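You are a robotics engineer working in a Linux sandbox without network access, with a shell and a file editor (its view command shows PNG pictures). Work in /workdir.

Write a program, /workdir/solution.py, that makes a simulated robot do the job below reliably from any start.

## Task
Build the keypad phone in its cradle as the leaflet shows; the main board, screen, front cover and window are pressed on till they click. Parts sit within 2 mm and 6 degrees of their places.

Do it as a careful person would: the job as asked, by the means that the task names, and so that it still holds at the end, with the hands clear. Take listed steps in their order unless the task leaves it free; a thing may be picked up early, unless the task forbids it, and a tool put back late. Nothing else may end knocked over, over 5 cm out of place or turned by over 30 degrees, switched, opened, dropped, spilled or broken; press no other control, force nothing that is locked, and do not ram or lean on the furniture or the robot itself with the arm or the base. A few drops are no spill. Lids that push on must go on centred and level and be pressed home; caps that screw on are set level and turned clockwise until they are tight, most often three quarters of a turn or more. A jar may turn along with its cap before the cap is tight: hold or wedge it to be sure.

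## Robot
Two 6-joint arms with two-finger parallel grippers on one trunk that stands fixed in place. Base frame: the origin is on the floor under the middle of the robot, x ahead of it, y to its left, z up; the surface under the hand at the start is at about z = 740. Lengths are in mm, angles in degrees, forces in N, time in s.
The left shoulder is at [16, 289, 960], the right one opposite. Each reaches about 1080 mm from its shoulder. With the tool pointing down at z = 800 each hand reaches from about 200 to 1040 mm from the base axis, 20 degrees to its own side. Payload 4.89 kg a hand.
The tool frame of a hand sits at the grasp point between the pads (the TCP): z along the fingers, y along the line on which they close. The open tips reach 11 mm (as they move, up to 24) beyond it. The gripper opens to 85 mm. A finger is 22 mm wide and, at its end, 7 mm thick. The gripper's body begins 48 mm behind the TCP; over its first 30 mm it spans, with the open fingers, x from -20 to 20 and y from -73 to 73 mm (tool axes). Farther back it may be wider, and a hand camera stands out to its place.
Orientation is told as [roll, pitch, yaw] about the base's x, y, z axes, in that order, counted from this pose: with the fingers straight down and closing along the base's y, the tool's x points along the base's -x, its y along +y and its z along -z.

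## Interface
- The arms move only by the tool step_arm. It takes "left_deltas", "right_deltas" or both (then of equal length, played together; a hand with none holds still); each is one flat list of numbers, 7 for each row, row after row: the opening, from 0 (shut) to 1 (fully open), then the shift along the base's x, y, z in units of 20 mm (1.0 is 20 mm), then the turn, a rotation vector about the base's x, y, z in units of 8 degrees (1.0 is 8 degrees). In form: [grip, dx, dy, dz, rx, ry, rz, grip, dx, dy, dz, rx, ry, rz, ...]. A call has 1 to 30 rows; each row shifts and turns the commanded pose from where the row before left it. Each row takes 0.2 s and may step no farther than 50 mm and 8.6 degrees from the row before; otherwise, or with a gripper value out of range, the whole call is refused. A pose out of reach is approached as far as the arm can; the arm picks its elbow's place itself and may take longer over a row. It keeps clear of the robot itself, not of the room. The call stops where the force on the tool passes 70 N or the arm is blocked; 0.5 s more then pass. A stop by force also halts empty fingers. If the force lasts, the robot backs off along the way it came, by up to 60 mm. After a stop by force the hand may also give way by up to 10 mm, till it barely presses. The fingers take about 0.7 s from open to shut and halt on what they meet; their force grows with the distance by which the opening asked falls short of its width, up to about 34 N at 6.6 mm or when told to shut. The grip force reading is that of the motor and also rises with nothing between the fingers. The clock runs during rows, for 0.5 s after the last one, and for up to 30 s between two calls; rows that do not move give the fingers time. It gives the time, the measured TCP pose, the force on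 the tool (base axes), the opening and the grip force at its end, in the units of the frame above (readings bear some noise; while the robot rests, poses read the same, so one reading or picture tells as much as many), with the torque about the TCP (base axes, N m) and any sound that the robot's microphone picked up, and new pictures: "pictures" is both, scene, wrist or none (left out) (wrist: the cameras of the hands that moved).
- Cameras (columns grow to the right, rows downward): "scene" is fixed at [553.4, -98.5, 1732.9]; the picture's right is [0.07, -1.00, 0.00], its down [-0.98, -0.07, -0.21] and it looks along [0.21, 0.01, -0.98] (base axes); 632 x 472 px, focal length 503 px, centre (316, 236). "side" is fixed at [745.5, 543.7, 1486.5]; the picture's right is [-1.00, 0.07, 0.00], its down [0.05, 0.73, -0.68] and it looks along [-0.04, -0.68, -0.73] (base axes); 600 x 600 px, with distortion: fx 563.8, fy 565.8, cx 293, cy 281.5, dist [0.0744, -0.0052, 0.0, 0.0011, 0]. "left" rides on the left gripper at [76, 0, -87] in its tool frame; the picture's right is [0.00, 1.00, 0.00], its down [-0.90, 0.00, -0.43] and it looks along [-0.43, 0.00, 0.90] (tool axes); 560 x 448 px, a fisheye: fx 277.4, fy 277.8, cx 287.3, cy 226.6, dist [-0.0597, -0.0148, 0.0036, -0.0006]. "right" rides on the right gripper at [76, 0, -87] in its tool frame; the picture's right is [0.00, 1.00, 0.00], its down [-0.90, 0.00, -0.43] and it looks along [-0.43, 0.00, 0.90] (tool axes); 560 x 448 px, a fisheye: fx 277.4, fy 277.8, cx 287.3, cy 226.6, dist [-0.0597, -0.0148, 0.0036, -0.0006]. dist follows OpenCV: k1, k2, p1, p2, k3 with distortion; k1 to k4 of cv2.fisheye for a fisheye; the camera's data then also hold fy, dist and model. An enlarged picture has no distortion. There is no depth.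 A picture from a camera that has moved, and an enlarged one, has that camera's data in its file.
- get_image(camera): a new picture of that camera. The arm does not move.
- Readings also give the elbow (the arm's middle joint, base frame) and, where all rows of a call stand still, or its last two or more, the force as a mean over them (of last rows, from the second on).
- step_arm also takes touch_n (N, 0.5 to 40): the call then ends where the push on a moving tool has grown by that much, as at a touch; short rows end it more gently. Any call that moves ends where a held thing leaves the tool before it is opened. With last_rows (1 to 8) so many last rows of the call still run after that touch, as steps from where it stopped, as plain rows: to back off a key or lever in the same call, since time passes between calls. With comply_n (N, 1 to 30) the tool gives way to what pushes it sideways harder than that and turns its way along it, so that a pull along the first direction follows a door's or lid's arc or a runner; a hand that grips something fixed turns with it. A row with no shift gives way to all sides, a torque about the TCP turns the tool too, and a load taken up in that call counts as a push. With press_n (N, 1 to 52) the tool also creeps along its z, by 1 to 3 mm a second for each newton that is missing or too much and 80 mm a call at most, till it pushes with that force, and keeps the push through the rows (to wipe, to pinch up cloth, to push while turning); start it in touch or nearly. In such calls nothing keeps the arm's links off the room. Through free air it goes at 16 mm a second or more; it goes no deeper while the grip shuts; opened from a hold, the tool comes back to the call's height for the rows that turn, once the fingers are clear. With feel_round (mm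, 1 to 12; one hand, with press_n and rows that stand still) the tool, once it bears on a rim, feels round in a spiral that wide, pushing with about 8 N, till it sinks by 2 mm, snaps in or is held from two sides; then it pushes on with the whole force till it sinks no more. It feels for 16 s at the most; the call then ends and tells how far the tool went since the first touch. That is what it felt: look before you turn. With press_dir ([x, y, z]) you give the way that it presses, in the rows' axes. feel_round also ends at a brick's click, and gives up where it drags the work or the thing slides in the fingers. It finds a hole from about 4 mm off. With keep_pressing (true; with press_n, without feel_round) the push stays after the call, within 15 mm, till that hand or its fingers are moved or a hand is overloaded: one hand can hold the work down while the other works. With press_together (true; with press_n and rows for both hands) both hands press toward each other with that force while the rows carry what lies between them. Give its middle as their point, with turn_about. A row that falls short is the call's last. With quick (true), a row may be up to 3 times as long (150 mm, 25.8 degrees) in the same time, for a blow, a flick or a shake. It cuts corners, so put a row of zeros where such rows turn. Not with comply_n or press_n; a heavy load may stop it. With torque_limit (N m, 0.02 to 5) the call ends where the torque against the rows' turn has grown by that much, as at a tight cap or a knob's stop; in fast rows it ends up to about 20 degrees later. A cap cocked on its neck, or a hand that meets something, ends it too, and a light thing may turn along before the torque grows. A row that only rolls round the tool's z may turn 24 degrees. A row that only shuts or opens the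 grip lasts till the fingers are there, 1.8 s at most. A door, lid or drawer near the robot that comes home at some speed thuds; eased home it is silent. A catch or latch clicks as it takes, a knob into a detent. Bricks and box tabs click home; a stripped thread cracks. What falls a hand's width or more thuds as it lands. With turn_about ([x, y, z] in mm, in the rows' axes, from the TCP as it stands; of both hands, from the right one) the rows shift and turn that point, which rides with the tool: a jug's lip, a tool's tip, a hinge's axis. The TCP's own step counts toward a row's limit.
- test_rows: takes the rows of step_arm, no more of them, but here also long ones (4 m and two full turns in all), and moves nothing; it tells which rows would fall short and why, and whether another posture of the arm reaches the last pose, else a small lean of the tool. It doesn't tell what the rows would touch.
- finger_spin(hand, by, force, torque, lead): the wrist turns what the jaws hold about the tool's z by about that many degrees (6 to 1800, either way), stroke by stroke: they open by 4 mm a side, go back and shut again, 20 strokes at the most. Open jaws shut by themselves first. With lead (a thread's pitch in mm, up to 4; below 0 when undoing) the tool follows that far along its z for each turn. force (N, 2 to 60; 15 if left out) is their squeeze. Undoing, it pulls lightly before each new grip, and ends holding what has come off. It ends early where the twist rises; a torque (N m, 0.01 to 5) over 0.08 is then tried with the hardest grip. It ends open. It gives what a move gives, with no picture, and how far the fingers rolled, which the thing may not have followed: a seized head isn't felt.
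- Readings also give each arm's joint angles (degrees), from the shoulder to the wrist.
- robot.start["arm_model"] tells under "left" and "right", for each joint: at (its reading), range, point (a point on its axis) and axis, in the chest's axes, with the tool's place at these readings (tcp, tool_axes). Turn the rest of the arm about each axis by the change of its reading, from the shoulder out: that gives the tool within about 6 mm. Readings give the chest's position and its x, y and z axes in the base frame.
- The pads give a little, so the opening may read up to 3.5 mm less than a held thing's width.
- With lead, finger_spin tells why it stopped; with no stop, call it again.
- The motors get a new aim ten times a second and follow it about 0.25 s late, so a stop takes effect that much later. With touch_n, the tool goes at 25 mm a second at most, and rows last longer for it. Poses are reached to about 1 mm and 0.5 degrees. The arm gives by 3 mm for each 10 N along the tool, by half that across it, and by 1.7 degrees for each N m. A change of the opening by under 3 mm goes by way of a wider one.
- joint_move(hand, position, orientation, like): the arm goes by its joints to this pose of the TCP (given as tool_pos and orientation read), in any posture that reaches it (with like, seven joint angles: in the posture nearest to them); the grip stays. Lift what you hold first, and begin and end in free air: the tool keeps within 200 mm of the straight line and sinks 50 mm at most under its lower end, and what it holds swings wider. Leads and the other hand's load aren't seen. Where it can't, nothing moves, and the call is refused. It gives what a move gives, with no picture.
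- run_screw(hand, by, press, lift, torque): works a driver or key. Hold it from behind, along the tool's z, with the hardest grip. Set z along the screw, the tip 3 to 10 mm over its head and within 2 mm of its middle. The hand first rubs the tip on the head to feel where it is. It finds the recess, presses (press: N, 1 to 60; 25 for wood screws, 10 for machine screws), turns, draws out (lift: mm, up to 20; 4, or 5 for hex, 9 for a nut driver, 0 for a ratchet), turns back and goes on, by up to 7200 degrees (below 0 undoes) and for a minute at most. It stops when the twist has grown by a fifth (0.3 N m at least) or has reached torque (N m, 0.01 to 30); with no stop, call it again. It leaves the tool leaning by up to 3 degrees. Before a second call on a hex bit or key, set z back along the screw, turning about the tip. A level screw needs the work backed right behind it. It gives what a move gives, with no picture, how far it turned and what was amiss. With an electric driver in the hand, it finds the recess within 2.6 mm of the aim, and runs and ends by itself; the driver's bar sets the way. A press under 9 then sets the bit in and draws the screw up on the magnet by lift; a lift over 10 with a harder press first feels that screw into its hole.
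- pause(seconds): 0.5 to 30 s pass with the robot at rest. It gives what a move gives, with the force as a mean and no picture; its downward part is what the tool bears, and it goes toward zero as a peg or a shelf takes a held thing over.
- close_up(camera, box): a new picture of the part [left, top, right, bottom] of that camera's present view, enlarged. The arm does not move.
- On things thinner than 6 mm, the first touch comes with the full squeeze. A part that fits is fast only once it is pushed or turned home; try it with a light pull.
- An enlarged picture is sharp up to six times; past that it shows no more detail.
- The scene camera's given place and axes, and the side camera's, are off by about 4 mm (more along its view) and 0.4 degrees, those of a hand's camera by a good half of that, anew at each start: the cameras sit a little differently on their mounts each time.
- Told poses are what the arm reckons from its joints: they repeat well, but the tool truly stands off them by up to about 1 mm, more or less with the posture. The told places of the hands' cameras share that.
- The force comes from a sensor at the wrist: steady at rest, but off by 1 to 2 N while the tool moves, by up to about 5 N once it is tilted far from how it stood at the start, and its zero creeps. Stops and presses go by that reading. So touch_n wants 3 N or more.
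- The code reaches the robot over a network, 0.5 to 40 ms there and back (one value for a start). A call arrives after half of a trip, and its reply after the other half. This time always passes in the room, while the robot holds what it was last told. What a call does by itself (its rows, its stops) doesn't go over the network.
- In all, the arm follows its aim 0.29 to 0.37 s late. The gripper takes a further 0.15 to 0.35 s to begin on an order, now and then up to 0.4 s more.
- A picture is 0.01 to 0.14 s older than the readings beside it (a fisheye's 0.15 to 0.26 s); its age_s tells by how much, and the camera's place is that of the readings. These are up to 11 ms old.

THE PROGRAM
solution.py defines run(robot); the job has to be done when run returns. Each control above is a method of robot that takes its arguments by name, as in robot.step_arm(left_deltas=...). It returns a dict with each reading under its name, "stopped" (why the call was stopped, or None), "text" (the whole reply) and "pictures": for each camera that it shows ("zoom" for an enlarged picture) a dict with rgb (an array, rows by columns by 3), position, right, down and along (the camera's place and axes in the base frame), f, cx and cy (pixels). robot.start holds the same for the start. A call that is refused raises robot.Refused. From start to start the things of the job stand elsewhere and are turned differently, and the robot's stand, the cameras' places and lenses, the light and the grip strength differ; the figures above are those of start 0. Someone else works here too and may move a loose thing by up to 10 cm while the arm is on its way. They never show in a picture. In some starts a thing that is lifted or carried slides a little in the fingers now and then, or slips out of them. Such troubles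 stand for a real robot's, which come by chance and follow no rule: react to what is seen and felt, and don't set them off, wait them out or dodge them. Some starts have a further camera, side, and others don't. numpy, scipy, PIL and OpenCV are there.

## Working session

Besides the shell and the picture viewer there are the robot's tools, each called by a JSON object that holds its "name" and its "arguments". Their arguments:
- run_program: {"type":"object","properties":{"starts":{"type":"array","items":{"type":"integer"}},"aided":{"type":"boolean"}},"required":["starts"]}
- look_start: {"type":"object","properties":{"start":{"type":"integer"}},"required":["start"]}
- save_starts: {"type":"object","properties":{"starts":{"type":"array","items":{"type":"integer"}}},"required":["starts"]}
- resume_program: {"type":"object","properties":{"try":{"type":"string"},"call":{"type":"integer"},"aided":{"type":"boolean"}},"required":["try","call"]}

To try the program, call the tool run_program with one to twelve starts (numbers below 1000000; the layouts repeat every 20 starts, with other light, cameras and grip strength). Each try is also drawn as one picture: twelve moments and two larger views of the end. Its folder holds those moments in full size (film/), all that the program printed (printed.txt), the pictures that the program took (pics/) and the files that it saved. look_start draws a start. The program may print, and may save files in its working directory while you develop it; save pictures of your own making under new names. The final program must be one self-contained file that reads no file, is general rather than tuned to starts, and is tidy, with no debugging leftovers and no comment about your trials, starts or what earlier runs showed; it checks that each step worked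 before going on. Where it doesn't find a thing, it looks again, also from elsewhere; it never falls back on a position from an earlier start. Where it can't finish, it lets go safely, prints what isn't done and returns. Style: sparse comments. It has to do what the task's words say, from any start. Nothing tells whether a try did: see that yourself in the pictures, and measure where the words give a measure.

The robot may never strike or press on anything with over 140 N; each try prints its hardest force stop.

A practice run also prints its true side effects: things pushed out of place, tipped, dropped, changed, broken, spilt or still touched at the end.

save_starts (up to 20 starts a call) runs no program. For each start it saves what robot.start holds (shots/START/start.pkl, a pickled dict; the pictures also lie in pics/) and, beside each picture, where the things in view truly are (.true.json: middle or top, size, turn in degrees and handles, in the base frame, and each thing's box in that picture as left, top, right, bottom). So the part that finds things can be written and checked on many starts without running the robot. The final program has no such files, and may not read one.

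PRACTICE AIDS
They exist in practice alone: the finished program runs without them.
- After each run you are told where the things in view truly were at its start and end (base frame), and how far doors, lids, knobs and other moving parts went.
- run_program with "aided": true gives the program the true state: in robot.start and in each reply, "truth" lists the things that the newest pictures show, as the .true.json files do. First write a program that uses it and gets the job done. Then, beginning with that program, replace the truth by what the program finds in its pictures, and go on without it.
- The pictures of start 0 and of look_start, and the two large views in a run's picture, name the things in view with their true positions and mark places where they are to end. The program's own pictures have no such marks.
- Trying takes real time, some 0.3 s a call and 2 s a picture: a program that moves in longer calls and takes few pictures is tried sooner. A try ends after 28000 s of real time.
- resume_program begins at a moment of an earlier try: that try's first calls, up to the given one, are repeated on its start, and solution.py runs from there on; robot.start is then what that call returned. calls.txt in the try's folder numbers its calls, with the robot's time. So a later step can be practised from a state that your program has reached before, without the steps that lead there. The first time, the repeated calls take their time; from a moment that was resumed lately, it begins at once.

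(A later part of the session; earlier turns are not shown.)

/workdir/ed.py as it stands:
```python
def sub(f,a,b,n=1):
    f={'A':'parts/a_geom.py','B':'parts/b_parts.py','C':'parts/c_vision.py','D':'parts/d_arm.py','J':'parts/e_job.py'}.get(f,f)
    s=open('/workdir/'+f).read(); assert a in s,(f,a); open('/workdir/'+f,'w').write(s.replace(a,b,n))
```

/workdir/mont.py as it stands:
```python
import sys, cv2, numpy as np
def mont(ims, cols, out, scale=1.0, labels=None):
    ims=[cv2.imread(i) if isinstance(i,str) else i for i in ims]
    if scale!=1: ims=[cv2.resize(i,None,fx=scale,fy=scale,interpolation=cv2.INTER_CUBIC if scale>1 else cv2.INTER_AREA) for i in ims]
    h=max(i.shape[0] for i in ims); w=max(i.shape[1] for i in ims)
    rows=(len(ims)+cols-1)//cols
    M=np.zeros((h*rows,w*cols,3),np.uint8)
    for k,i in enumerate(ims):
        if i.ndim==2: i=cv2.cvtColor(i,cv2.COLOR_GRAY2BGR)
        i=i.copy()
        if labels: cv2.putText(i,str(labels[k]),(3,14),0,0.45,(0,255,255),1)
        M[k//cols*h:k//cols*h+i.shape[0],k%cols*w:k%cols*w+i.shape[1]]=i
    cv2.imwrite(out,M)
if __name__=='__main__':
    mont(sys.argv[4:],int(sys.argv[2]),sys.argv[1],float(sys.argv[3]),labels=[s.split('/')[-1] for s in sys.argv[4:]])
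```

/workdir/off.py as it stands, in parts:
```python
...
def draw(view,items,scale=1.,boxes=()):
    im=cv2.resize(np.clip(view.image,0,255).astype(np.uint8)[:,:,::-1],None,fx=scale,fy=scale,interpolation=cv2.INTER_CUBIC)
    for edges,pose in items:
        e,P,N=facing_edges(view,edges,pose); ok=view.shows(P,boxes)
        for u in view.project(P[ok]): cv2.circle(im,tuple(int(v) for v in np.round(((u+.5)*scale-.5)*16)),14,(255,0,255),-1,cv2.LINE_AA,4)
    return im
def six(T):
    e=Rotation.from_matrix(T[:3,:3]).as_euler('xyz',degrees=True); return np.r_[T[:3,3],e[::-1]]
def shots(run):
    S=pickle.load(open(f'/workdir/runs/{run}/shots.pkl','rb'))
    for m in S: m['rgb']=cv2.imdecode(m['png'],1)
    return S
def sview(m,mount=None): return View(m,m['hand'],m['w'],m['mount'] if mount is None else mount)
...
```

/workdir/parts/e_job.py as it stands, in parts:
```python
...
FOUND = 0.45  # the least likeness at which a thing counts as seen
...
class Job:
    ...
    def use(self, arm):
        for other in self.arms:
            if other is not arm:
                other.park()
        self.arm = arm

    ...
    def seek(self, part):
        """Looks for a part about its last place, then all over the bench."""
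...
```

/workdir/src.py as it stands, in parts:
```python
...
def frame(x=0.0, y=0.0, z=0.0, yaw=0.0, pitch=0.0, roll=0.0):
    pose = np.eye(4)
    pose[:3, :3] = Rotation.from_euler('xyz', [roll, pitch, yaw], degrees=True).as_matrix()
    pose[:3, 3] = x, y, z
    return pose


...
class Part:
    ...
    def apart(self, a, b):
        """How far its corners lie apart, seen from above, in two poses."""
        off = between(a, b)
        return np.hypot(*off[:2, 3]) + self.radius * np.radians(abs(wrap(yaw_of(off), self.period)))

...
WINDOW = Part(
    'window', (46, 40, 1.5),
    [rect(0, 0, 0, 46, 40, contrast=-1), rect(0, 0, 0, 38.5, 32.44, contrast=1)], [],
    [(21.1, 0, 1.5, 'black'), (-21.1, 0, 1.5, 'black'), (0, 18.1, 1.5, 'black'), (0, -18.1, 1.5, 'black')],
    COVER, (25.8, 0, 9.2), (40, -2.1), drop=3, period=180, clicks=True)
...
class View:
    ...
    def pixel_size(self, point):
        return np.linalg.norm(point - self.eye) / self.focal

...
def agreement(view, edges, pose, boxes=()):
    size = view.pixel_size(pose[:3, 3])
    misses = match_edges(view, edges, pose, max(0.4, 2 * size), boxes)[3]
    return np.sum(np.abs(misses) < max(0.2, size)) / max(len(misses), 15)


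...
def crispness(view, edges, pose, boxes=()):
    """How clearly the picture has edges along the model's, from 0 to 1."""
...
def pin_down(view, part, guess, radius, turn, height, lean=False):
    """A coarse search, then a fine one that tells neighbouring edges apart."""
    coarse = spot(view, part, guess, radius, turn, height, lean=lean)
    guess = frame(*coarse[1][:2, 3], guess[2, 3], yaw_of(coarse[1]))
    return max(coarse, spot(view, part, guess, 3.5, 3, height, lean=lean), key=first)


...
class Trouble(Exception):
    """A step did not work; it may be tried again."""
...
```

```bash
cd /workdir; sed -n 1,330p parts/e_job.py
```

```text
# ---------------------------------------------------------------- the job

FOUND = 0.45  # the least likeness at which a thing counts as seen
NEAR = 7.0    # a part that lies this near to its seat is slid there, not picked up again


class Grip(NamedTuple):
    turn: float   # of the fingers on the part
    shift: float  # along the pads, from the part's middle to theirs
    width: float
    tips: float   # height of the fingertips over the part's underside

    @property
    def pose(self):
        return frame(yaw=self.turn) @ frame(self.shift)


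class Job:
    def __init__(self, robot):
        self.arms = [Arm(robot, 'left'), Arm(robot, 'right')]
        self.arm = self.arms[0]           # the one at work; the other is parked
        self.places = {}                  # where each thing was last seen
        self.seats = {CRADLE: np.eye(4)}  # the built parts, in the cradle's frame
        self.kit = None                   # the middle of the board that holds the small parts
        self.homes = {}                   # where each part was first picked up
        self.tried = []                   # grips that have failed on the part as it lies
        self.laid = None                  # a part that has slipped from the hand on to its seat

    def use(self, arm):
        for other in self.arms:
            if other is not arm:
                other.park()
        self.arm = arm

    def nearest_arm(self, point):
        return max(self.arms, key=lambda arm: arm.spare_reach(point))

    def seat_of(self, part):
        return self.seats[part.host] @ frame(*part.seat)

    # ------------------------------------------------------------ finding things

    def overlook(self, place, radius):
        self.use(self.nearest_arm(place[:3, 3]))
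        self.arm.travel(self.arm.within_reach(frame(*place[:3, 3] + (-40, 0, 1.5 * radius))), 85.0)
        return self.arm.look(around(place[:3, 3], radius))

    def others(self, part):
        return {other: place for other, place in self.places.items() if other is not part and other not in self.seats}

    def survey(self, parts, xs, ys):
        TAG[0] = 'survey'  #DEV
        tiles = [frame(x, y, TABLE + 7, -90) for y in ys for x in xs]
        views = [self.overlook(tile, 190) for tile in tiles]
        missing = []
        for part in parts:
            matches = [spot(view, part, tile, 125, taken=self.others(part)) for view, tile in zip(views, tiles)]
            score, pose = max(matches, key=first)
            log('  seen', part.name, np.sort([m[0] for m in matches])[::-1][:4], numbers(pose)[:4])  #DEV
            if score > FOUND:
                self.places[part] = pose
            else:
                missing.append(part)
        return missing

    def find(self, parts):
        missing = self.survey(parts, (580, 800), (330, 110, -110, -330))
        if missing:
            missing = self.survey(missing, (470, 690, 890), (440, 220, 0.1, -220, -440))
        if missing:
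            raise Trouble(f'the {missing[0].name} is not to be seen')

    def seek(self, part):
        """Looks for a part about its last place, then all over the bench."""
        TAG[0] = 'seek ' + part.name  #DEV
        last = self.places[part]
        for x, y in ((0, 0), (0, 1), (0, -1), (-1, 0), (1, 0), (1, 1), (-1, 1), (-1, -1), (1, -1)):
            tile = frame(last[0, 3] + 90 * x, last[1, 3] + 110 * y, TABLE + 8, yaw_of(last))
            view, radius = self.overlook(tile, 100), 100 - part.radius / 2
            score, pose = spot(view, part, tile, radius, height=3, taken=self.others(part), lean=True)
            if score < FOUND + 0.1 and part is not CRADLE and CRADLE.covers(self.places[CRADLE], tile[:3, 3], 50):
                height = (self.places[CRADLE] @ self.seat_of(part))[2, 3] + 1
                score, pose = spot(view, part, raised(tile, height - tile[2, 3]), radius, height=4, lean=True)
            log('  seek', part.name, round(score, 2), numbers(pose))  #DEV
            if score > FOUND + 0.1:
                self.places[part] = pose
                return
        self.find([part])

    def locate(self, part, yaw):
        """A close look at a part; if it is not there, it is sought before the step is given up."""
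        TAG[0] = 'locate ' + part.name  #DEV
        arm, last = self.arm, level(self.places[part])
        arm.travel(arm.within_reach(frame(*last[:2, 3], CRUISE, yaw) @ frame(40)), 0.0 if part.small else 60.0)
        view = arm.look(part.surround(last, 12))
        score, pose = pin_down(view, part, last, 12, 12, 4.0, lean=part is not CRADLE)
        log('  locate', part.name, round(score, 2), numbers(pose), 'moved', numbers(between(last, pose))[:4])  #DEV
        if score < FOUND:
            self.seek(part)
            raise Trouble(f'the {part.name} was not where it had been')
        self.places[part] = pose
        return view

    def feel(self, tips, opening=0.0):
        """How much higher than this pose the fingertips touch."""
        goal = tips @ frame(z=tip_length(opening))
        self.arm.travel(raised(goal, 11), opening)
        if not self.arm.lower(24):
            raise Trouble('the fingers felt nothing')
        return self.arm.measured[2] - goal[2, 3] + tip_length(opening) - tip_length(self.arm.width)

    def calibrate(self, arm):
        """Finds how the hand's camera sits, from a touch on the cradle and from views round it."""
        views, matches = [], []
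        for yaw in (-90, 90, 0):
            self.use(arm)
            views.append(self.locate(CRADLE, yaw))
            arm.move(arm.within_reach(frame(*self.places[CRADLE][:2, 3], CRUISE - 10, yaw) @ frame(15)))
            views[-1] = arm.look(CRADLE.surround(self.places[CRADLE], 2))
            pose = fit(views[-1], CRADLE.edges, self.places[CRADLE], (3, 3, 3, 3, 1, 1))[0]
            matches.append(match_edges(views[-1], CRADLE.edges, pose, 0.4))
        pose = self.places[CRADLE]
        pose = raised(pose, self.feel(frame(*pose[:3, 3])))

        def errors(x):
            for view in views:
                view.set_mount(x[6:])
            return np.concatenate([edge_errors(v, m, pose @ frame(*x[:6])) for v, m in zip(views, matches)])

        x = np.zeros(12)
        for scale in (4, 1, 0.25):
            x = improve(errors, x, np.array([9, 9, 0.002, 5, 0.01, 0.01, 4, 4, 4, 0.002, 0.4, 0.4]), scale)
        log('CAL', arm.name, 'mount', x[6:], 'pose', numbers(pose @ frame(*x[:6])), 'median', np.median(np.abs(errors(x))).round(3))  #DEV
        if np.median(np.abs(errors(x))) > 0.3:
            raise Trouble('the views of the cradle do not agree')
        arm.mount = x[6:]
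        arm.cradle = self.places[CRADLE] = level(pose @ frame(*x[:6]))

    def see_phone(self, part):
        """The present pose of the part's seat, from a picture of the cradle and what it holds."""
        arm = self.arm
        cradle, hosts = arm.cradle, [part.host]
        seat = cradle @ self.seat_of(part)
        corners = CRADLE.surround(cradle, 1)
        view = arm.look(corners[np.linalg.norm(corners - seat[:3, 3], axis=1) < 105])
        while hosts[0] is not CRADLE:
            hosts.insert(0, hosts[0].host)
        top = part.box(seat if arm.held is None else arm.pose @ arm.held, 1.2)
        for host in hosts:
            later = [*self.seats][[*self.seats].index(host) + 1:]
            boxes = [top] + [other.box(cradle @ self.seats[other]) for other in later]
            guess = cradle @ self.seats[host]
            sigma = (1, 1, 0.01, 0.5, 0.02, 0.02) if host is CRADLE else (0.3, 0.3, 0.002, 0.2, 0.002, 0.002)
            pose, share = fit(view, host.edges, guess, sigma, 2.0 if host is CRADLE else 1.0, boxes)
            log('  phone:', host.name, round(share, 2), numbers(between(guess, pose))[:4])  #DEV
            if host is CRADLE:
                cradle = pose
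            elif share > 0.4:
                change = between(cradle, pose) @ np.linalg.inv(self.seats[host])
                self.seats.update({other: change @ self.seats[other] for other in (host, *later)})
        return cradle @ self.seat_of(part), view

    def see_hold(self, part):
        """Finds the part between the fingers; tells how far it is from where it was thought to be."""
        arm = self.arm
        guess = arm.pose @ arm.held
        view = arm.look(part.surround(guess, 6))
        spread, tilt = (0.4, 1.5) if part.turn else (1.5, 0.4), 0.3 if part.small else 1.0
        sigma = (*spread, (part.radius / 70) ** 2, part.turning / 6, tilt, tilt)
        slides = [(x, 0, 0) for x in (0, -1.5, 1.5, -3, 3)]
        if not part.small:
            slides += [(x, z, pitch) for x in (-2, 0, 2) for z in (0, -1.5) for pitch in (-4, 0, 4) if z or pitch]
        pads = frame(z=2 - tip_length(arm.width))
        fits = [(*fit(view, part.edges, arm.pose @ pads @ frame(x, 0, z, 0, pitch) @ between(pads, arm.held), sigma, 1.0),
                 0.03 * np.linalg.norm((x, z, pitch / 2))) for x, z, pitch in slides]
        pose, share, _ = max(fits, key=lambda match: match[1] - match[2])
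        log('  in hand', round(share, 2), numbers(between(arm.pose, pose) @ np.linalg.inv(frame(yaw=yaw_of(arm.held)))) - (*arm.held[:3, 3], 0, 0, 0), 'w', arm.width, arm.reply[arm.name + '_grasp_force'])  #DEV
        if share < 0.5:
            return 0.0
        arm.held = between(arm.pose, pose)
        return part.apart(guess, pose)

    def inspect(self, part):
        """Finds a part on or by its seat; gives the pose of the seat."""
        TAG[0] = 'inspect ' + part.name  #DEV
        arm = self.arm
        seat = arm.cradle @ self.seat_of(part)
        arm.travel(arm.within_reach(frame(*seat[:2, 3], CRUISE, self.square_yaw(part)) @ frame(50)), 85.0)
        seat, view = self.see_phone(part)
        edges = part.edges[part.edges[:, 5] == 0]
        sigma = (1, 1, 0.05, part.turning, 0.1, 0.1)
        guesses = seat, pin_down(view, part, seat, 8, 15, 1.0)[1]
        pose, share = max((fit(view, edges, guess, sigma, 1.0) for guess in guesses), key=itemgetter(1))
        log('  INSPECT', part.name, round(share, 2), round(likeness(view, part, pose), 2), numbers(between(seat, pose))[[0, 1, 3]])  #DEV
        self.places[part] = pose
        if share < 0.45 and not arm.clicked:
            self.seek(part)
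        return seat

    # ------------------------------------------------------------ handling

    def square_yaw(self, part):
        """The nearest yaw of the hand at which the fingers lie square to the part's seat."""
        yaws = wrap(yaw_of(self.places[CRADLE]) + part.turn + np.array([0, 180]))
        return min(yaws[np.abs(yaws) < 125], key=lambda yaw: abs(yaw - self.arm.aim[3]))

    def terrain(self, part):
        """Points on all that is known to stand about the part."""
        poses = {other: self.places[CRADLE] @ seat for other, seat in self.seats.items()} | self.others(part)
        stands = [apply(home, slab(0, 0, 0, *np.subtract(other.size[:2], 3))) for other, home in self.homes.items()]
        return np.concatenate([apply(pose, other.relief) for other, pose in poses.items()] + stands)

    def choose_grip(self, part):
        """The usual grip, unless something is in the way of the fingers or it has failed."""
        usual = Grip(part.turn, part.shift, *part.grip)
        terrain = apply(np.linalg.inv(self.places[part]), self.terrain(part))
        grips = [usual]
        for turn in (0, 45, 90, 135) if part.period < 5 else (0, 90):
            length, width = part.size[1::-1] if turn == 90 else part.size[:2]
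            shifts = (0, -7.5, 7.5) if length < 100 else (0, -20, 20)
            grips += [Grip(turn, shift, width, usual.tips - 0.6) for shift in shifts if width < 70]
        options = []
        for grip in grips:
            x, y, z = apply(np.linalg.inv(grip.pose), terrain).T
            swept = (np.abs(x) < 11.8) & (np.abs(np.abs(y) - grip.width / 2 - 6) < 6.2)
            tips = max(grip.tips, z[swept].max(initial=-9) + 0.2)
            cost = max(0, tips - usual.tips) + 0.7 * (grip is not usual) + 0.02 * abs(grip.shift)
            options.append((cost + 1.5 * self.tried.count(grip[:2]), grip._replace(tips=tips)))
        grip = min(options, key=first)[1]
        log('  grip', grip, np.array([o[0] for o in options]))  #DEV
        self.tried.append(grip[:2])
        return grip

    def hold_for(self, part, grip):
        """The hand's pose on the part; its camera looks at the phone from the middle if the wrist allows."""
        yaw = yaw_of(self.places[part]) + grip.turn
        half = min((0, 180), key=lambda half: abs(wrap(yaw + half)) // 125 * 10 + half / 180 * np.sign(part.seat[0])
                   + abs(wrap(yaw + half)) / 200)
        return grip.pose @ frame(0, 0, grip.tips + tip_length(grip.width), half)

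    def pick(self, part, grip):
        arm, hold, width = self.arm, self.hold_for(part, grip), grip.width
        view = self.locate(part, yaw_of(self.places[part] @ hold))
        pose = self.places[part]
        yaw = yaw_of(hold)
        if part.small and grip.width < 0.6 * max(part.size[:2]):  # a narrow part rests steadier under crossed tips
            yaw -= np.copysign(90, yaw_of(pose @ hold))
        excess = self.feel(pose @ frame(*part.feel, yaw))
        arm.rise(8)
        sight = pose[:3, 3] - view.eye
        pose = frame(*sight * excess / sight[2]) @ pose
        sigma = (2, 2, 0.002, part.turning, 0.01, 0.01)
        pose, share = fit(view, part.edges, pose, sigma)
        log('  felt', round(excess, 2), 'pose', numbers(pose), round(share, 2))  #DEV
        self.places[part] = pose
        goal = pose @ hold
        arm.opening = width + 9
        arm.move(raised(frame(*arm.aim), 2), raised(goal, part.size[2] + 4), step=10)
        grounded = arm.lower(arm.aim[2] - goal[2, 3], step=2.0)
        if not grounded:
            arm.settle(goal, (2, 2, 0.25, 2, 2, 2))
        elif arm.measured[2] > goal[2, 3] + 3:
            raise Trouble(f'the fingers met something by the {part.name}')
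        pose, share = fit(arm.look(part.surround(pose, 4)), part.edges, pose, sigma)
        held = between(arm.pose, pose)
        log('  open fingers', round(share, 2), numbers(held), 'grounded' * grounded)  #DEV
        if share < 0.2:
            raise Trouble(f'the {part.name} is not between the fingers')
        arm.set_opening(width - (5 if grounded else 3.5))
        if not arm.gripping or abs(arm.width - width) > 2:
            arm.set_opening(width + 9)
            raise Trouble(f'the fingers missed the {part.name}')
        arm.held = frame(held[0, 3], 0, held[2, 3], -yaw_of(hold))
        self.homes.setdefault(part, level(pose))
        self.tried = []
        arm.rise(12)

    def release(self):
        self.arm.held = None
        self.arm.set_opening(self.arm.width + 1.5)
        self.arm.rise(14)

    def set_down(self, part, pose):
        arm = self.arm
        if abs(yaw_of(pose @ np.linalg.inv(arm.held))) > 125:
            pose = pose @ frame(yaw=180)
        arm.travel(raised(pose, 7) @ np.linalg.inv(arm.held))
        arm.lower(7)
        self.places[part] = pose
        self.release()

    def bare_spot(self, part):
        """A place on the bare mat, within reach of both arms."""
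        TAG[0] = 'bare spot ' + part.name  #DEV
        view = self.overlook(frame(640, 0, TABLE), 190)
        spots = [frame(x, y, TABLE, yaw_of(self.places[CRADLE])) for x in range(540, 760, 20) for y in range(-140, 160, 20)]

        def merit(place):
            points = np.concatenate([part.surround(place, margin) for margin in (-2, 5, 15, 25, 35)])
            spare = min(arm.spare_reach(place[:3, 3]) for arm in self.arms)
            return coloured(view, points, ['green']).mean() + min(spare, 60) / 500

        return max(spots, key=merit)

    def shift(self, part, grip, goal, arm):
        """Moves a part to where it can be taken in the usual grip."""
        self.use(arm)
        self.pick(part, grip)
        self.set_down(part, goal)

    def place(self, part):
        TAG[0] = 'place ' + part.name  #DEV
        arm, above = self.arm, frame(z=part.hover)
        arm.travel(arm.cradle @ self.seat_of(part) @ above @ np.linalg.inv(arm.held))
        self.see_hold(part)
        seat = self.see_phone(part)[0]
        angle = np.degrees(0.2 / part.radius)
        for _ in range(3):
            arm.settle(seat @ above @ np.linalg.inv(arm.held), (0.25, 0.25, 1, angle, 2 * angle, 2 * angle))
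            if self.see_hold(part) < 0.45:
                break
        touched = arm.lower(part.hover - part.drop)
        log('  DOWN', part.name, touched, numbers(between(seat, arm.pose @ arm.held)), 'F', arm.force)  #DEV
        if not arm.gripping:
            raise Trouble(f'the {part.name} slipped')
        self.release()

    def press_home(self, part, seat, slack):
        """Tells whether the part has clicked, or lies as low as it should."""
        arm = self.arm
```

```bash
cd /workdir; sed -n 331,800p parts/e_job.py
```

```text
        excess = self.feel(frame(*apply(seat, part.press[:3]), self.square_yaw(part)), part.press[3])
        log('  TAP', part.name, round(excess, 2), arm.clicked)  #DEV
        if not part.clicks:
            arm.rise(8)
            return excess < 1.3 + slack
        for force in (8, 15, 24):
            arm.wait(5, press_n=force)
            log('  press', force, round(arm.tip_height - apply(seat, part.press[:3])[2], 2), arm.force, arm.clicked)  #DEV
            if arm.clicked or excess > 2.5:
                break
        arm.back_off()
        return arm.clicked

    def coax(self, part, seat, radius):
        """Slides the part to its seat under the fingertips, and rubs it round there."""
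        arm, yaw = self.arm, self.square_yaw(part)
        off = between(seat, self.places[part])
        turn = wrap(yaw_of(off), part.period)
        start = apply(seat @ frame(*off[:2, 3], 0, turn), part.press[:3])
        excess = self.feel(frame(*start, yaw + turn), part.press[3])
        log('  COAX', part.name, numbers(off), 'excess', round(excess, 2))  #DEV
        end = arm.aim + [*(apply(seat, part.press[:3]) - start)[:2], 0, -turn, 0, 0]
        ring = [end + [radius * np.cos(a), radius * np.sin(a), 0, 0, 0, 0] for a in np.arange(13) * np.pi / 6]
        arm.play([*np.linspace(arm.aim, end, 10), *ring, end, end], press_n=3)
        arm.back_off()

    def secure(self, part):
        """Presses the part home, and makes sure that it is."""
        for attempt in range(4):
            seat = self.inspect(part)
            astray = part.apart(seat, self.places[part])
            if (astray < 1.3 + 0.25 * attempt or self.arm.clicked) and self.press_home(part, seat, 0.15 * attempt):
                off = between(seat, self.places[part]) if astray < 1.3 else np.eye(4)
                self.seats[part] = self.seat_of(part) @ frame(*off[:2, 3] / 2, 0, yaw_of(off) / 2)
                return
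            if astray > NEAR or attempt == 3:
                break
            self.coax(part, seat, 1.1 + 0.5 * attempt)
        raise Trouble(f'the {part.name} is not in its seat')

    def recover(self, part):
        """Frees the hand, and finds the part again if it has fallen."""
        arm = self.arm
        arm.aim = arm.measured.copy()
        if arm.held is None:
            arm.back_off(15)
        elif arm.gripping:
            self.set_down(part, self.places[part])
        else:
            self.places[part], arm.held = arm.pose @ arm.held, None
            arm.back_off(15)
            self.seek(part)
            if arm.cradle is not None and part.apart(arm.cradle @ self.seat_of(part), self.places[part]) < NEAR:
                self.laid = part

    def fetch(self, part):
        """Brings the part to its seat, with the arm that reaches both best."""
        seat = (self.places[CRADLE] @ self.seat_of(part))[:3, 3]

        def spare(arm):
            return min(arm.spare_reach(seat), arm.spare_reach(self.places[part][:3, 3]))

        turn = yaw_of(between(self.places[CRADLE], self.places[part]))
        self.places[part] = self.places[part] @ frame(yaw=wrap(turn, part.period) - turn)
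        able = [arm for arm in self.arms if arm.cradle is not None]
        for _ in range(4):
            arm, grip = max(able, key=spare), self.choose_grip(part)
            if spare(arm) < 3:
                self.shift(part, grip, self.bare_spot(part), self.nearest_arm(self.places[part][:3, 3]))
            elif grip[:2] != (part.turn, part.shift):
                home = self.homes.get(part)
                self.shift(part, grip, self.bare_spot(part) if home is None or arm.spare_reach(home[:3, 3]) < 3 else home, arm)
            else:
                break
        self.use(arm)
        self.pick(part, grip)
        self.place(part)

    def fit_in(self, part):
        log('PART', part.name)  #DEV
        if part not in self.places:
            self.places[part] = self.kit
            self.seek(part)
        if self.laid is not part and not (part.clicks and self.arm.clicked):
            self.fetch(part)
        self.laid = None
        self.secure(part)

    def persist(self, step, thing):
        troubled = False
        for _ in range(10):
            try:
                if troubled:
                    self.recover(thing)
                return step(thing)
            except Trouble as trouble:
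                print(f'Trouble: {trouble}.')
                log('TROUBLE', trouble)  #DEV
                troubled = True
        raise Trouble('it gave up')

    def build(self):
        self.persist(self.find, [CRADLE] + [part for part in ORDER if not part.small])
        self.places[CRADLE] = self.places[CRADLE] @ frame(yaw=180 * (wrap(yaw_of(self.places[CRADLE])) > 0))
        if abs(wrap(yaw_of(self.places[NUMBER_KEYS]) - yaw_of(self.places[SCREEN]))) > 90:
            self.places[NUMBER_KEYS] = self.places[NUMBER_KEYS] @ frame(yaw=180)
        middle = (self.places[BATTERY] + self.places[BOARD])[:3, 3] / 2
        self.kit = frame(*middle, yaw_of(self.places[BATTERY]))
        for arm in self.arms:
            if arm.spare_reach(self.places[CRADLE][:3, 3]) > 5:
                self.persist(self.calibrate, arm)
        self.assemble(ORDER)

    def assemble(self, parts):
        for part in parts:
            state(self, part)  #DEV
            for arm in self.arms:
                arm.clicked = False
            self.persist(self.fit_in, part)

    def clear_hands(self):
        for arm in sorted(self.arms, key=lambda arm: arm is not self.arm):
            with suppress(Trouble):
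                if arm.held is not None:
                    arm.lower(40)
                    arm.held = None
                    arm.set_opening(arm.width + 6)
                    arm.back_off(15)
            with suppress(Trouble):
                arm.park()


def run(robot):
    job = Job(robot)
    try:
        job.build()
    except (Trouble, robot.Refused) as trouble:
        print(f'Stopped: {trouble}.')
    finally:  #DEV
        dump()  #DEV
    job.clear_hands()
    left = [part.name for part in ORDER if part not in job.seats]
    print(f'Not built in: {", ".join(left)}.' if left else 'The phone is built.')
```

```bash
cd /workdir; ls; cat x_lean.py; cat mkx.py; cat build.py; cat lg.sh; cat show.py; ls runs 2>/dev/null | tail -20
```

```text
base0.py
build.py
bundle.py
bundle2.py
cal6.pkl
dev.py
dims.py
ed.py
fitdev.py
lg.sh
m1.py
m2.py
m3.py
m4.py
m5.py
m6.py
mkx.py
mont.py
off.py
parts
pics
resume.py
runs
shelldims.py
shellfit.pkl
shellfit2.pkl
shots
show.py
solution.py
src.py
start0
stats.py
t1.py
t2.py
t3.py
t4.py
t5.py
t6.py
t7.py
t8.py
v
x_collect.py
x_grip.py
x_grip3.py
x_lean.py
x_move.py
x_tmp.py
def truth_of(robot, arm, name):
    r = robot.close_up(camera=arm.name, box=[100, 50, 460, 400])
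    for t in (r.get('truth') or []):
        if name in t['name']: return {k: t[k] for k in t if k in ('centre', 'yaw', 'tilt', 'foot_top_z')}


def run(robot):
    job = Job(robot)
    for p in ORDER:
        job.places[p] = frame(*TRUTH[p.name])
    job.places[CRADLE] = frame(640, -40, 752, -90)
    L, R = job.arms
    L.mount, R.mount = MOUNTS
    try:
        for part, arm, sign, leans in ((WINDOW, R, -1, (0, 30, 45, 60)), (BOARD, L, 1, (0, 45))):
            TAG[0] = part.name
            usual = Grip(part.turn, part.shift, *part.grip)
            spot_ = job.bare_spot(part)
            print('spot', numbers(spot_))
            job.shift(part, usual, spot_, arm)
            w = part.grip[0]
            for lean in leans:
                job.locate(part, 90 * sign)
                pose = frame(*job.places[part][:2, 3], TABLE, yaw_of(job.places[part]) + (180 if sign > 0 else 0))
                goal = pose @ frame(pitch=lean) @ frame(-11 if lean else 0, 0, tip_length(w + 5))
                arm.travel(raised(goal, 8), w + 5)
                t = arm.lower(12)
                z = arm.measured[2] - goal[2, 3]
                arm.look(part.surround(pose, 10))
                arm.set_opening(w - 4.5)
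                out = (arm.width, arm.reply[arm.name + '_grasp_force'], round(arm.measured[2] - goal[2, 3], 2), arm.force)
                try:
                    arm.rise(10)
                except Trouble as e:
                    print(e)
                print(part.name, lean, 'touch', t, round(z, 2), 'closed', *out, 'lifted', arm.width, arm.reply[arm.name + '_grasp_force'], truth_of(robot, arm, part.name))
                arm.look(part.surround(pose, 10))
                arm.lower(9)
                arm.set_opening(w + 6)
                arm.rise(15)
            job.places[part] = level(job.places[part])
            arm.travel(frame(*arm.aim[:2], CRUISE, 90 * sign))
    except Trouble as t:
        print('stopped', t)
    dump()
import sys
from off import *
T={p.name:[round(float(v),1) for v in six(P)[:4]] for p,P in tposes(int(sys.argv[2])).items()}
open('/workdir/x_tmp.py','w').write('TRUTH='+repr(T)+'\n'+open(sys.argv[1]).read())
"""build.py [dev|final] [main file]: joins parts/*.py into src.py and solution.py"""
import sys,glob,re
mode=sys.argv[1] if len(sys.argv)>1 else 'dev'
files=sorted(glob.glob('/workdir/parts/*.py'))
s=''.join(open(f).read() for f in files)
open('/workdir/src.py','w').write(s)
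for extra in sys.argv[2:]: s+='\n\n'+open(extra).read()
if mode=='final':
    s=re.sub(r'#DEV\{.*?#DEV\}\n','',s,flags=re.S)
    s=''.join(l for l in s.splitlines(True) if '#DEV' not in l)
    s=re.sub(r'\n{4,}','\n\n\n',s).rstrip()+'\n'
if mode!='src': open('/workdir/solution.py','w').write(s)
#!/bin/bash
grep -v -e '^      #' -e '  seen' -e '\[picture' /workdir/runs/$1*/log.txt | cut -c1-${2:-170}
"""show.py run i j k ...: montage of kept pictures"""
from off import *
import glob
S=shots(glob.glob(f'runs/{sys.argv[1]}*')[0][5:]); I=[int(a) for a in sys.argv[2:]]
mont([S[i]['rgb'][:,:,::-1] for i in I],min(3,len(I)) if len(I)<7 else 4,'v/a.png',.9 if len(I)<7 else .7,[f"{i} {S[i]['tag']}" for i in I])
016_start4
016_start5
016_start6
016_start7
016_start8
016_start9
017_start3
018_start3
019_start3
020_start3
021_start3
022_start3
023_start3
024_start0
024_start9
025_start19
025_start20
025_start21
025_start22
026_start22
```

```bash
cd /workdir; cat off.py; ./lg.sh 026; tail -5 x_tmp.py; python3 show.py 026_start22 $(python3 -c "
from off import *
S=shots('026_start22'); print(len(S)-3,len(S)-2,len(S)-1)")
```

```text
import importlib,pickle,sys,time
import numpy as np,cv2
import src
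from src import *
from mont import mont
np.set_printoptions(suppress=True,linewidth=200,precision=2)
def hand_of(m): return frame(*m['tp'],m['to'][2],m['to'][1],m['to'][0])
def view_of(m,mount=np.zeros(6)): return View(m,hand_of(m),m['w'],mount)
def draw(view,items,scale=1.,boxes=()):
    im=cv2.resize(np.clip(view.image,0,255).astype(np.uint8)[:,:,::-1],None,fx=scale,fy=scale,interpolation=cv2.INTER_CUBIC)
    for edges,pose in items:
        e,P,N=facing_edges(view,edges,pose); ok=view.shows(P,boxes)
        for u in view.project(P[ok]): cv2.circle(im,tuple(int(v) for v in np.round(((u+.5)*scale-.5)*16)),14,(255,0,255),-1,cv2.LINE_AA,4)
    return im
def six(T):
    e=Rotation.from_matrix(T[:3,:3]).as_euler('xyz',degrees=True); return np.r_[T[:3,3],e[::-1]]
def shots(run):
    S=pickle.load(open(f'/workdir/runs/{run}/shots.pkl','rb'))
    for m in S: m['rgb']=cv2.imdecode(m['png'],1)
    return S
def sview(m,mount=None): return View(m,m['hand'],m['w'],m['mount'] if mount is None else mount)
TN={'back shell':SHELL,'slim battery':BATTERY,'round loudspeaker':SPEAKER,'vibration motor':MOTOR,'square camera':LENS,'torch lamp':TORCH,'earpiece':EARPIECE,'microphone':MIC,'number keypad':NUMBER_KEYS,'call keypad':CALL_KEYS,'main board':BOARD,'small screen':SCREEN,'front cover':COVER,'screen window':WINDOW}
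def tposes(i):
    import dev
    return {TN[k]:frame(*t['centre'][:2],t['foot_top_z'][0],t['yaw']) for k,t in dev.truth(i%20).items() if k in TN}
  locate window 0.91 [ 619.11 -274.08  750.55  -88.43   -0.     -0.  ] moved [ 1.12  1.07 -0.45 -0.43]
  felt 0.37 pose [ 619.13 -274.    750.92  -88.49   -0.     -0.  ] 0.85
  open fingers 0.96 [  0.72   0.09 -20.29  -0.08   0.1   -0.  ] 
  locate window 0.44 [739.13 -97.74 742.5  -89.99  -0.    -0.  ] moved [-2.26 -0.87  2.5   0.01]
  seek window 0.83 [741.88 -98.37 737.31 -89.93   0.    -0.  ]
    except Trouble as t:
        print('stopped', t)
    dump()

MOUNTS=np.array([['-0.8', '-0.36', '2.36', '-0.', '0.11', '0.56'], ['-0.65', '-0.79', '-1.98', '-0.', '-0.38', '0.09']],float)
```

View /workdir/v/a.png

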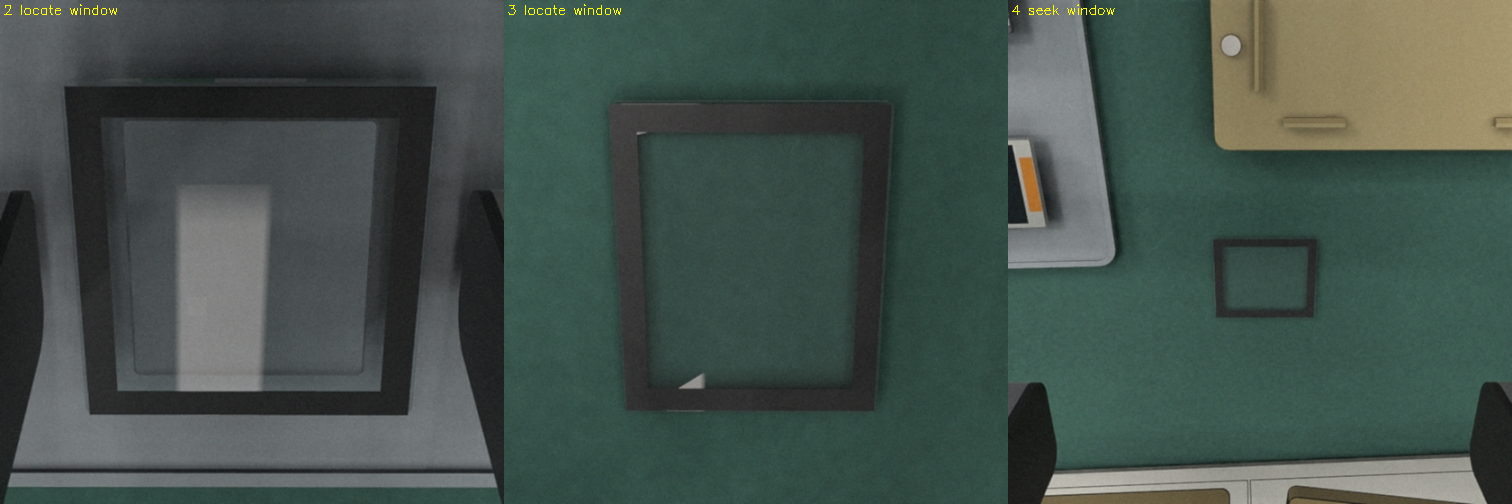

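```bash
cd /workdir; python3 - <<'E'
from ed import sub
sub('C',"class View:","LUMA = np.array([0.21, 0.72, 0.07], np.float32)\n\n\nclass View:")
sub('C',"slope[edges[:, 6:7] * change.sum(2) > 0] = 0","slope[edges[:, 6:7] * (change @ LUMA) > 0] = 0")
sub('C',"signed = slopes.sum(2) / np.sqrt(3 * energy)","signed = slopes @ LUMA * np.sqrt(3 / energy)")
sub('C',"across[edges[:, 6] * across.sum(1) > 0] = 0","across[edges[:, 6] * (across @ LUMA) > 0] = 0")
E
python3 build.py src; python3 - <<'E'
from off import *
S=shots('026_start22')
v=sview(S[3]); g=frame(740,-100,740,-90)
s,p=pin_down(v,WINDOW,g,12,12,4.0,lean=True); print(s,six(p), crispness(v,WINDOW.outline,p), agreement(v,WINDOW.outline,p))
v=sview(S[0+1]); 
for i in (0,1,2): print(S[i]['tag'])
s,p=pin_down(v,WINDOW,frame(618,-273,751,-88),12,12,4.0,lean=True); print(s,six(p))
E
```

```text
0.5014249709594463 [739.67 -99.3  738.34 -89.95  -0.    -0.  ] 0.3631723355024289 0.6923076923076923
bare spot window
locate window
locate window
0.9147511393762087 [ 619.11 -274.08  750.55  -88.43   -0.     -0.  ]
```

```bash
cd /workdir; python3 - <<'E'
from off import *
S=shots('026_start22')
v=sview(S[3]); g=frame(740,-100,740,-90)
s,p=pin_down(v,WINDOW,g,12,12,4.0,lean=True); print(s,six(p), v.noise, v.pixel_size(p[:3,3]))
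cv2.imwrite('v/a.png',draw(v,[(WINDOW.edges,p)],2))
E
```

```text
0.5014249709594463 [739.67 -99.3  738.34 -89.95  -0.    -0.  ] 1.213234543800354 0.14004808971603713
```

View /workdir/v/a.png

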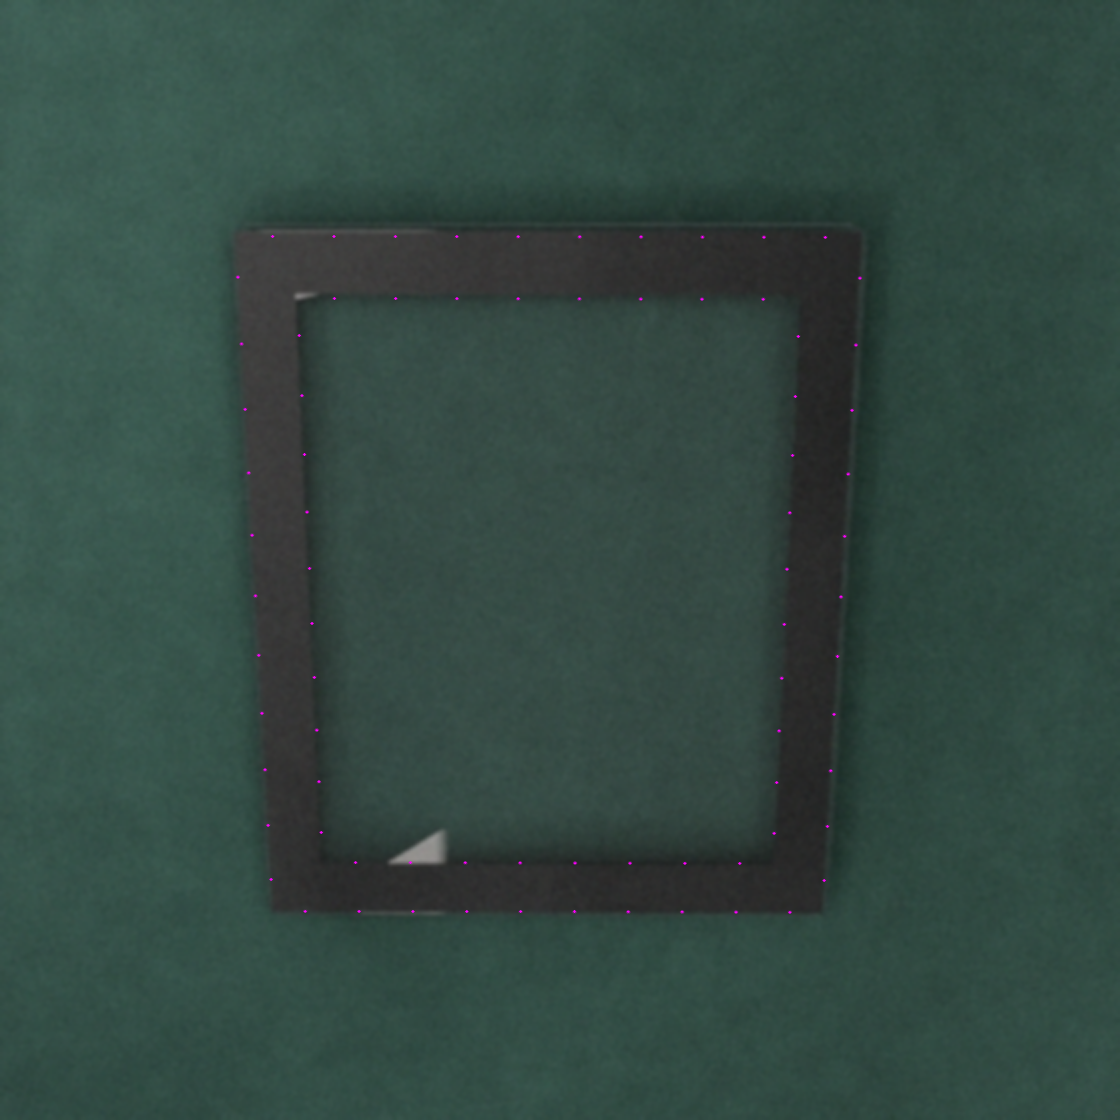

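```bash
cd /workdir; python3 - <<'E'
from ed import sub
sub('J',"""            self.seek(part)
            raise Trouble(f'the {part.name} was not where it had been')
        self.places[part] = pose""","""            self.seek(part)
            if score < FOUND / 2 or part.apart(pose, self.places[part]) > 8:
                raise Trouble(f'the {part.name} was not where it had been')
            self.use(arm)
        self.places[part] = pose""")
sub('J','"""A close look at a part; if it is not there, it is sought before the step is given up."""','"""A close look at a part; where that leaves doubt, it is sought from farther off."""')
E
python3 build.py dev x_tmp.py; grep -n "arm = self.arm" parts/e_job.py | head -3
```

```text
21:        self.arm = self.arms[0]           # the one at work; the other is parked
143:        arm = self.arm
167:        arm = self.arm
```

{"name": "run_program", "arguments": {"starts": [22], "aided": true}}

```text
start 22: the program ran to its end; ended at 189 s after 113 calls; force stops 0; side effects: none; picture: runs/027_start22/film.png
truly, at the start (base frame, mm): back shell middle [542.0, -49.0, 745.0], turned -49.0 degrees; slim battery middle [677.0, 163.0, 754.0], turned -109.0 degrees; round loudspeaker middle [633.0, 219.0, 754.0], turned -109.0 degrees; vibration motor middle [621.0, 183.0, 754.0], turned -109.0 degrees; square camera middle [607.0, 145.0, 754.0], turned -109.0 degrees; torch lamp middle [586.0, 235.0, 754.0], turned -109.0 degrees; earpiece middle [573.0, 200.0, 753.0], turned -109.0 degrees; microphone middle [560.0, 162.0, 753.0], turned -109.0 degrees; number keypad middle [617.0, -205.0, 754.0], turned -88.0 degrees; call keypad middle [694.0, -281.0, 754.0], turned -88.0 degrees; main board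 middle [514.0, 220.0, 752.0], turned -109.0 degrees; small screen middle [692.0, -211.0, 753.0], turned -88.0 degrees; front cover middle [506.0, -259.0, 749.0], turned -150.0 degrees; screen window middle [618.0, -273.0, 752.0], turned -88.0 degrees; fascia parts board middle [608.0, -242.0, 745.0], turned -88.0 degrees; small parts board middle [594.0, 192.0, 745.0], turned -109.0 degrees
truly, at the end (base frame, mm): back shell middle [542.0, -49.0, 745.0], turned -49.0 degrees; slim battery middle [677.0, 163.0, 754.0], turned -109.0 degrees; round loudspeaker middle [633.0, 219.0, 754.0], turned -109.0 degrees; vibration motor middle [621.0, 183.0, 754.0], turned -109.0 degrees; square camera middle [607.0, 145.0, 754.0], turned -109.0 degrees; torch lamp middle [586.0, 235.0, 754.0], turned -109.0 degrees; earpiece middle [573.0, 200.0, 753.0], turned -109.0 degrees; microphone middle [560.0, 162.0, 753.0], turned -109.0 degrees; number keypad middle [617.0, -205.0, 754.0], turned -88.0 degrees; call keypad middle [694.0, -281.0, 754.0], turned -88.0 degrees; main board middle [741.0, -1.0, 741.0], turned -90.0 degrees; small screen middle [692.0, -211.0, 753.0], turned -88.0 degrees; front cover middle [506.0, -259.0, 749.0], turned -150.0 degrees; screen window middle [743.0, -98.0, 741.0], turned -90.0 degrees; keypad phone leaflet middle [939.0, -61.0, 873.0], turned -87.0 degrees; small parts board middle [594.0, 192.0, 745.0], turned -109.0 degrees
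spot [ 740. -100.  740.  -90.    0.    0.]
stopped in row 3 (right hand): the held thing left the tool
window 0 touch True 0.03 closed 37.8 3.8 2.23 [-1.2 -0.3  3.9] lifted 34.6 0.1 {'centre': [742.0, -99.0, 741.0], 'yaw': -90.0, 'tilt': 0, 'foot_top_z': [740.0, 741.0]}
window 30 touch True 0.14 closed 39.7 8.0 1.04 [0.6 0.5 2.9] lifted 39.7 8.3 {'centre': [742.0, -98.0, 750.0], 'yaw': -90.0, 'tilt': 1, 'foot_top_z': [749.0, 751.0]}
window 45 touch True -0.1 closed 40.0 8.5 0.8 [0.1 1.1 3. ] lifted 40.0 8.1 {'centre': [742.0, -98.0, 749.0], 'yaw': -90.0, 'tilt': 0, 'foot_top_z': [749.0, 750.0]}
window 60 touch True 0.04 closed 40.0 9.0 0.34 [0.5 1.2 0.1] lifted 40.0 9.0 {'centre': [743.0, -98.0, 751.0], 'yaw': -90.0, 'tilt': 0, 'foot_top_z': [750.0, 751.0]}
spot [740.   0. 740. -90.   0.   0.]
stopped in row 4 (left hand): the held thing left the tool
main board 0 touch True -0.22 closed 42.2 3.0 2.08 [-0.7 -0.3  3.2] lifted 41.3 0.1 {'centre': [741.0, 0.0, 741.0], 'yaw': -90.0, 'tilt': 0, 'foot_top_z': [740.0, 743.0]}
main board 45 touch True 0.2 closed 44.5 8.5 0.8 [-2.4  0.7  3.1] lifted 44.5 7.9 {'centre': [741.0, -1.0, 751.0], 'yaw': -90.0, 'tilt': 0, 'foot_top_z': [749.0, 752.0]}
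```

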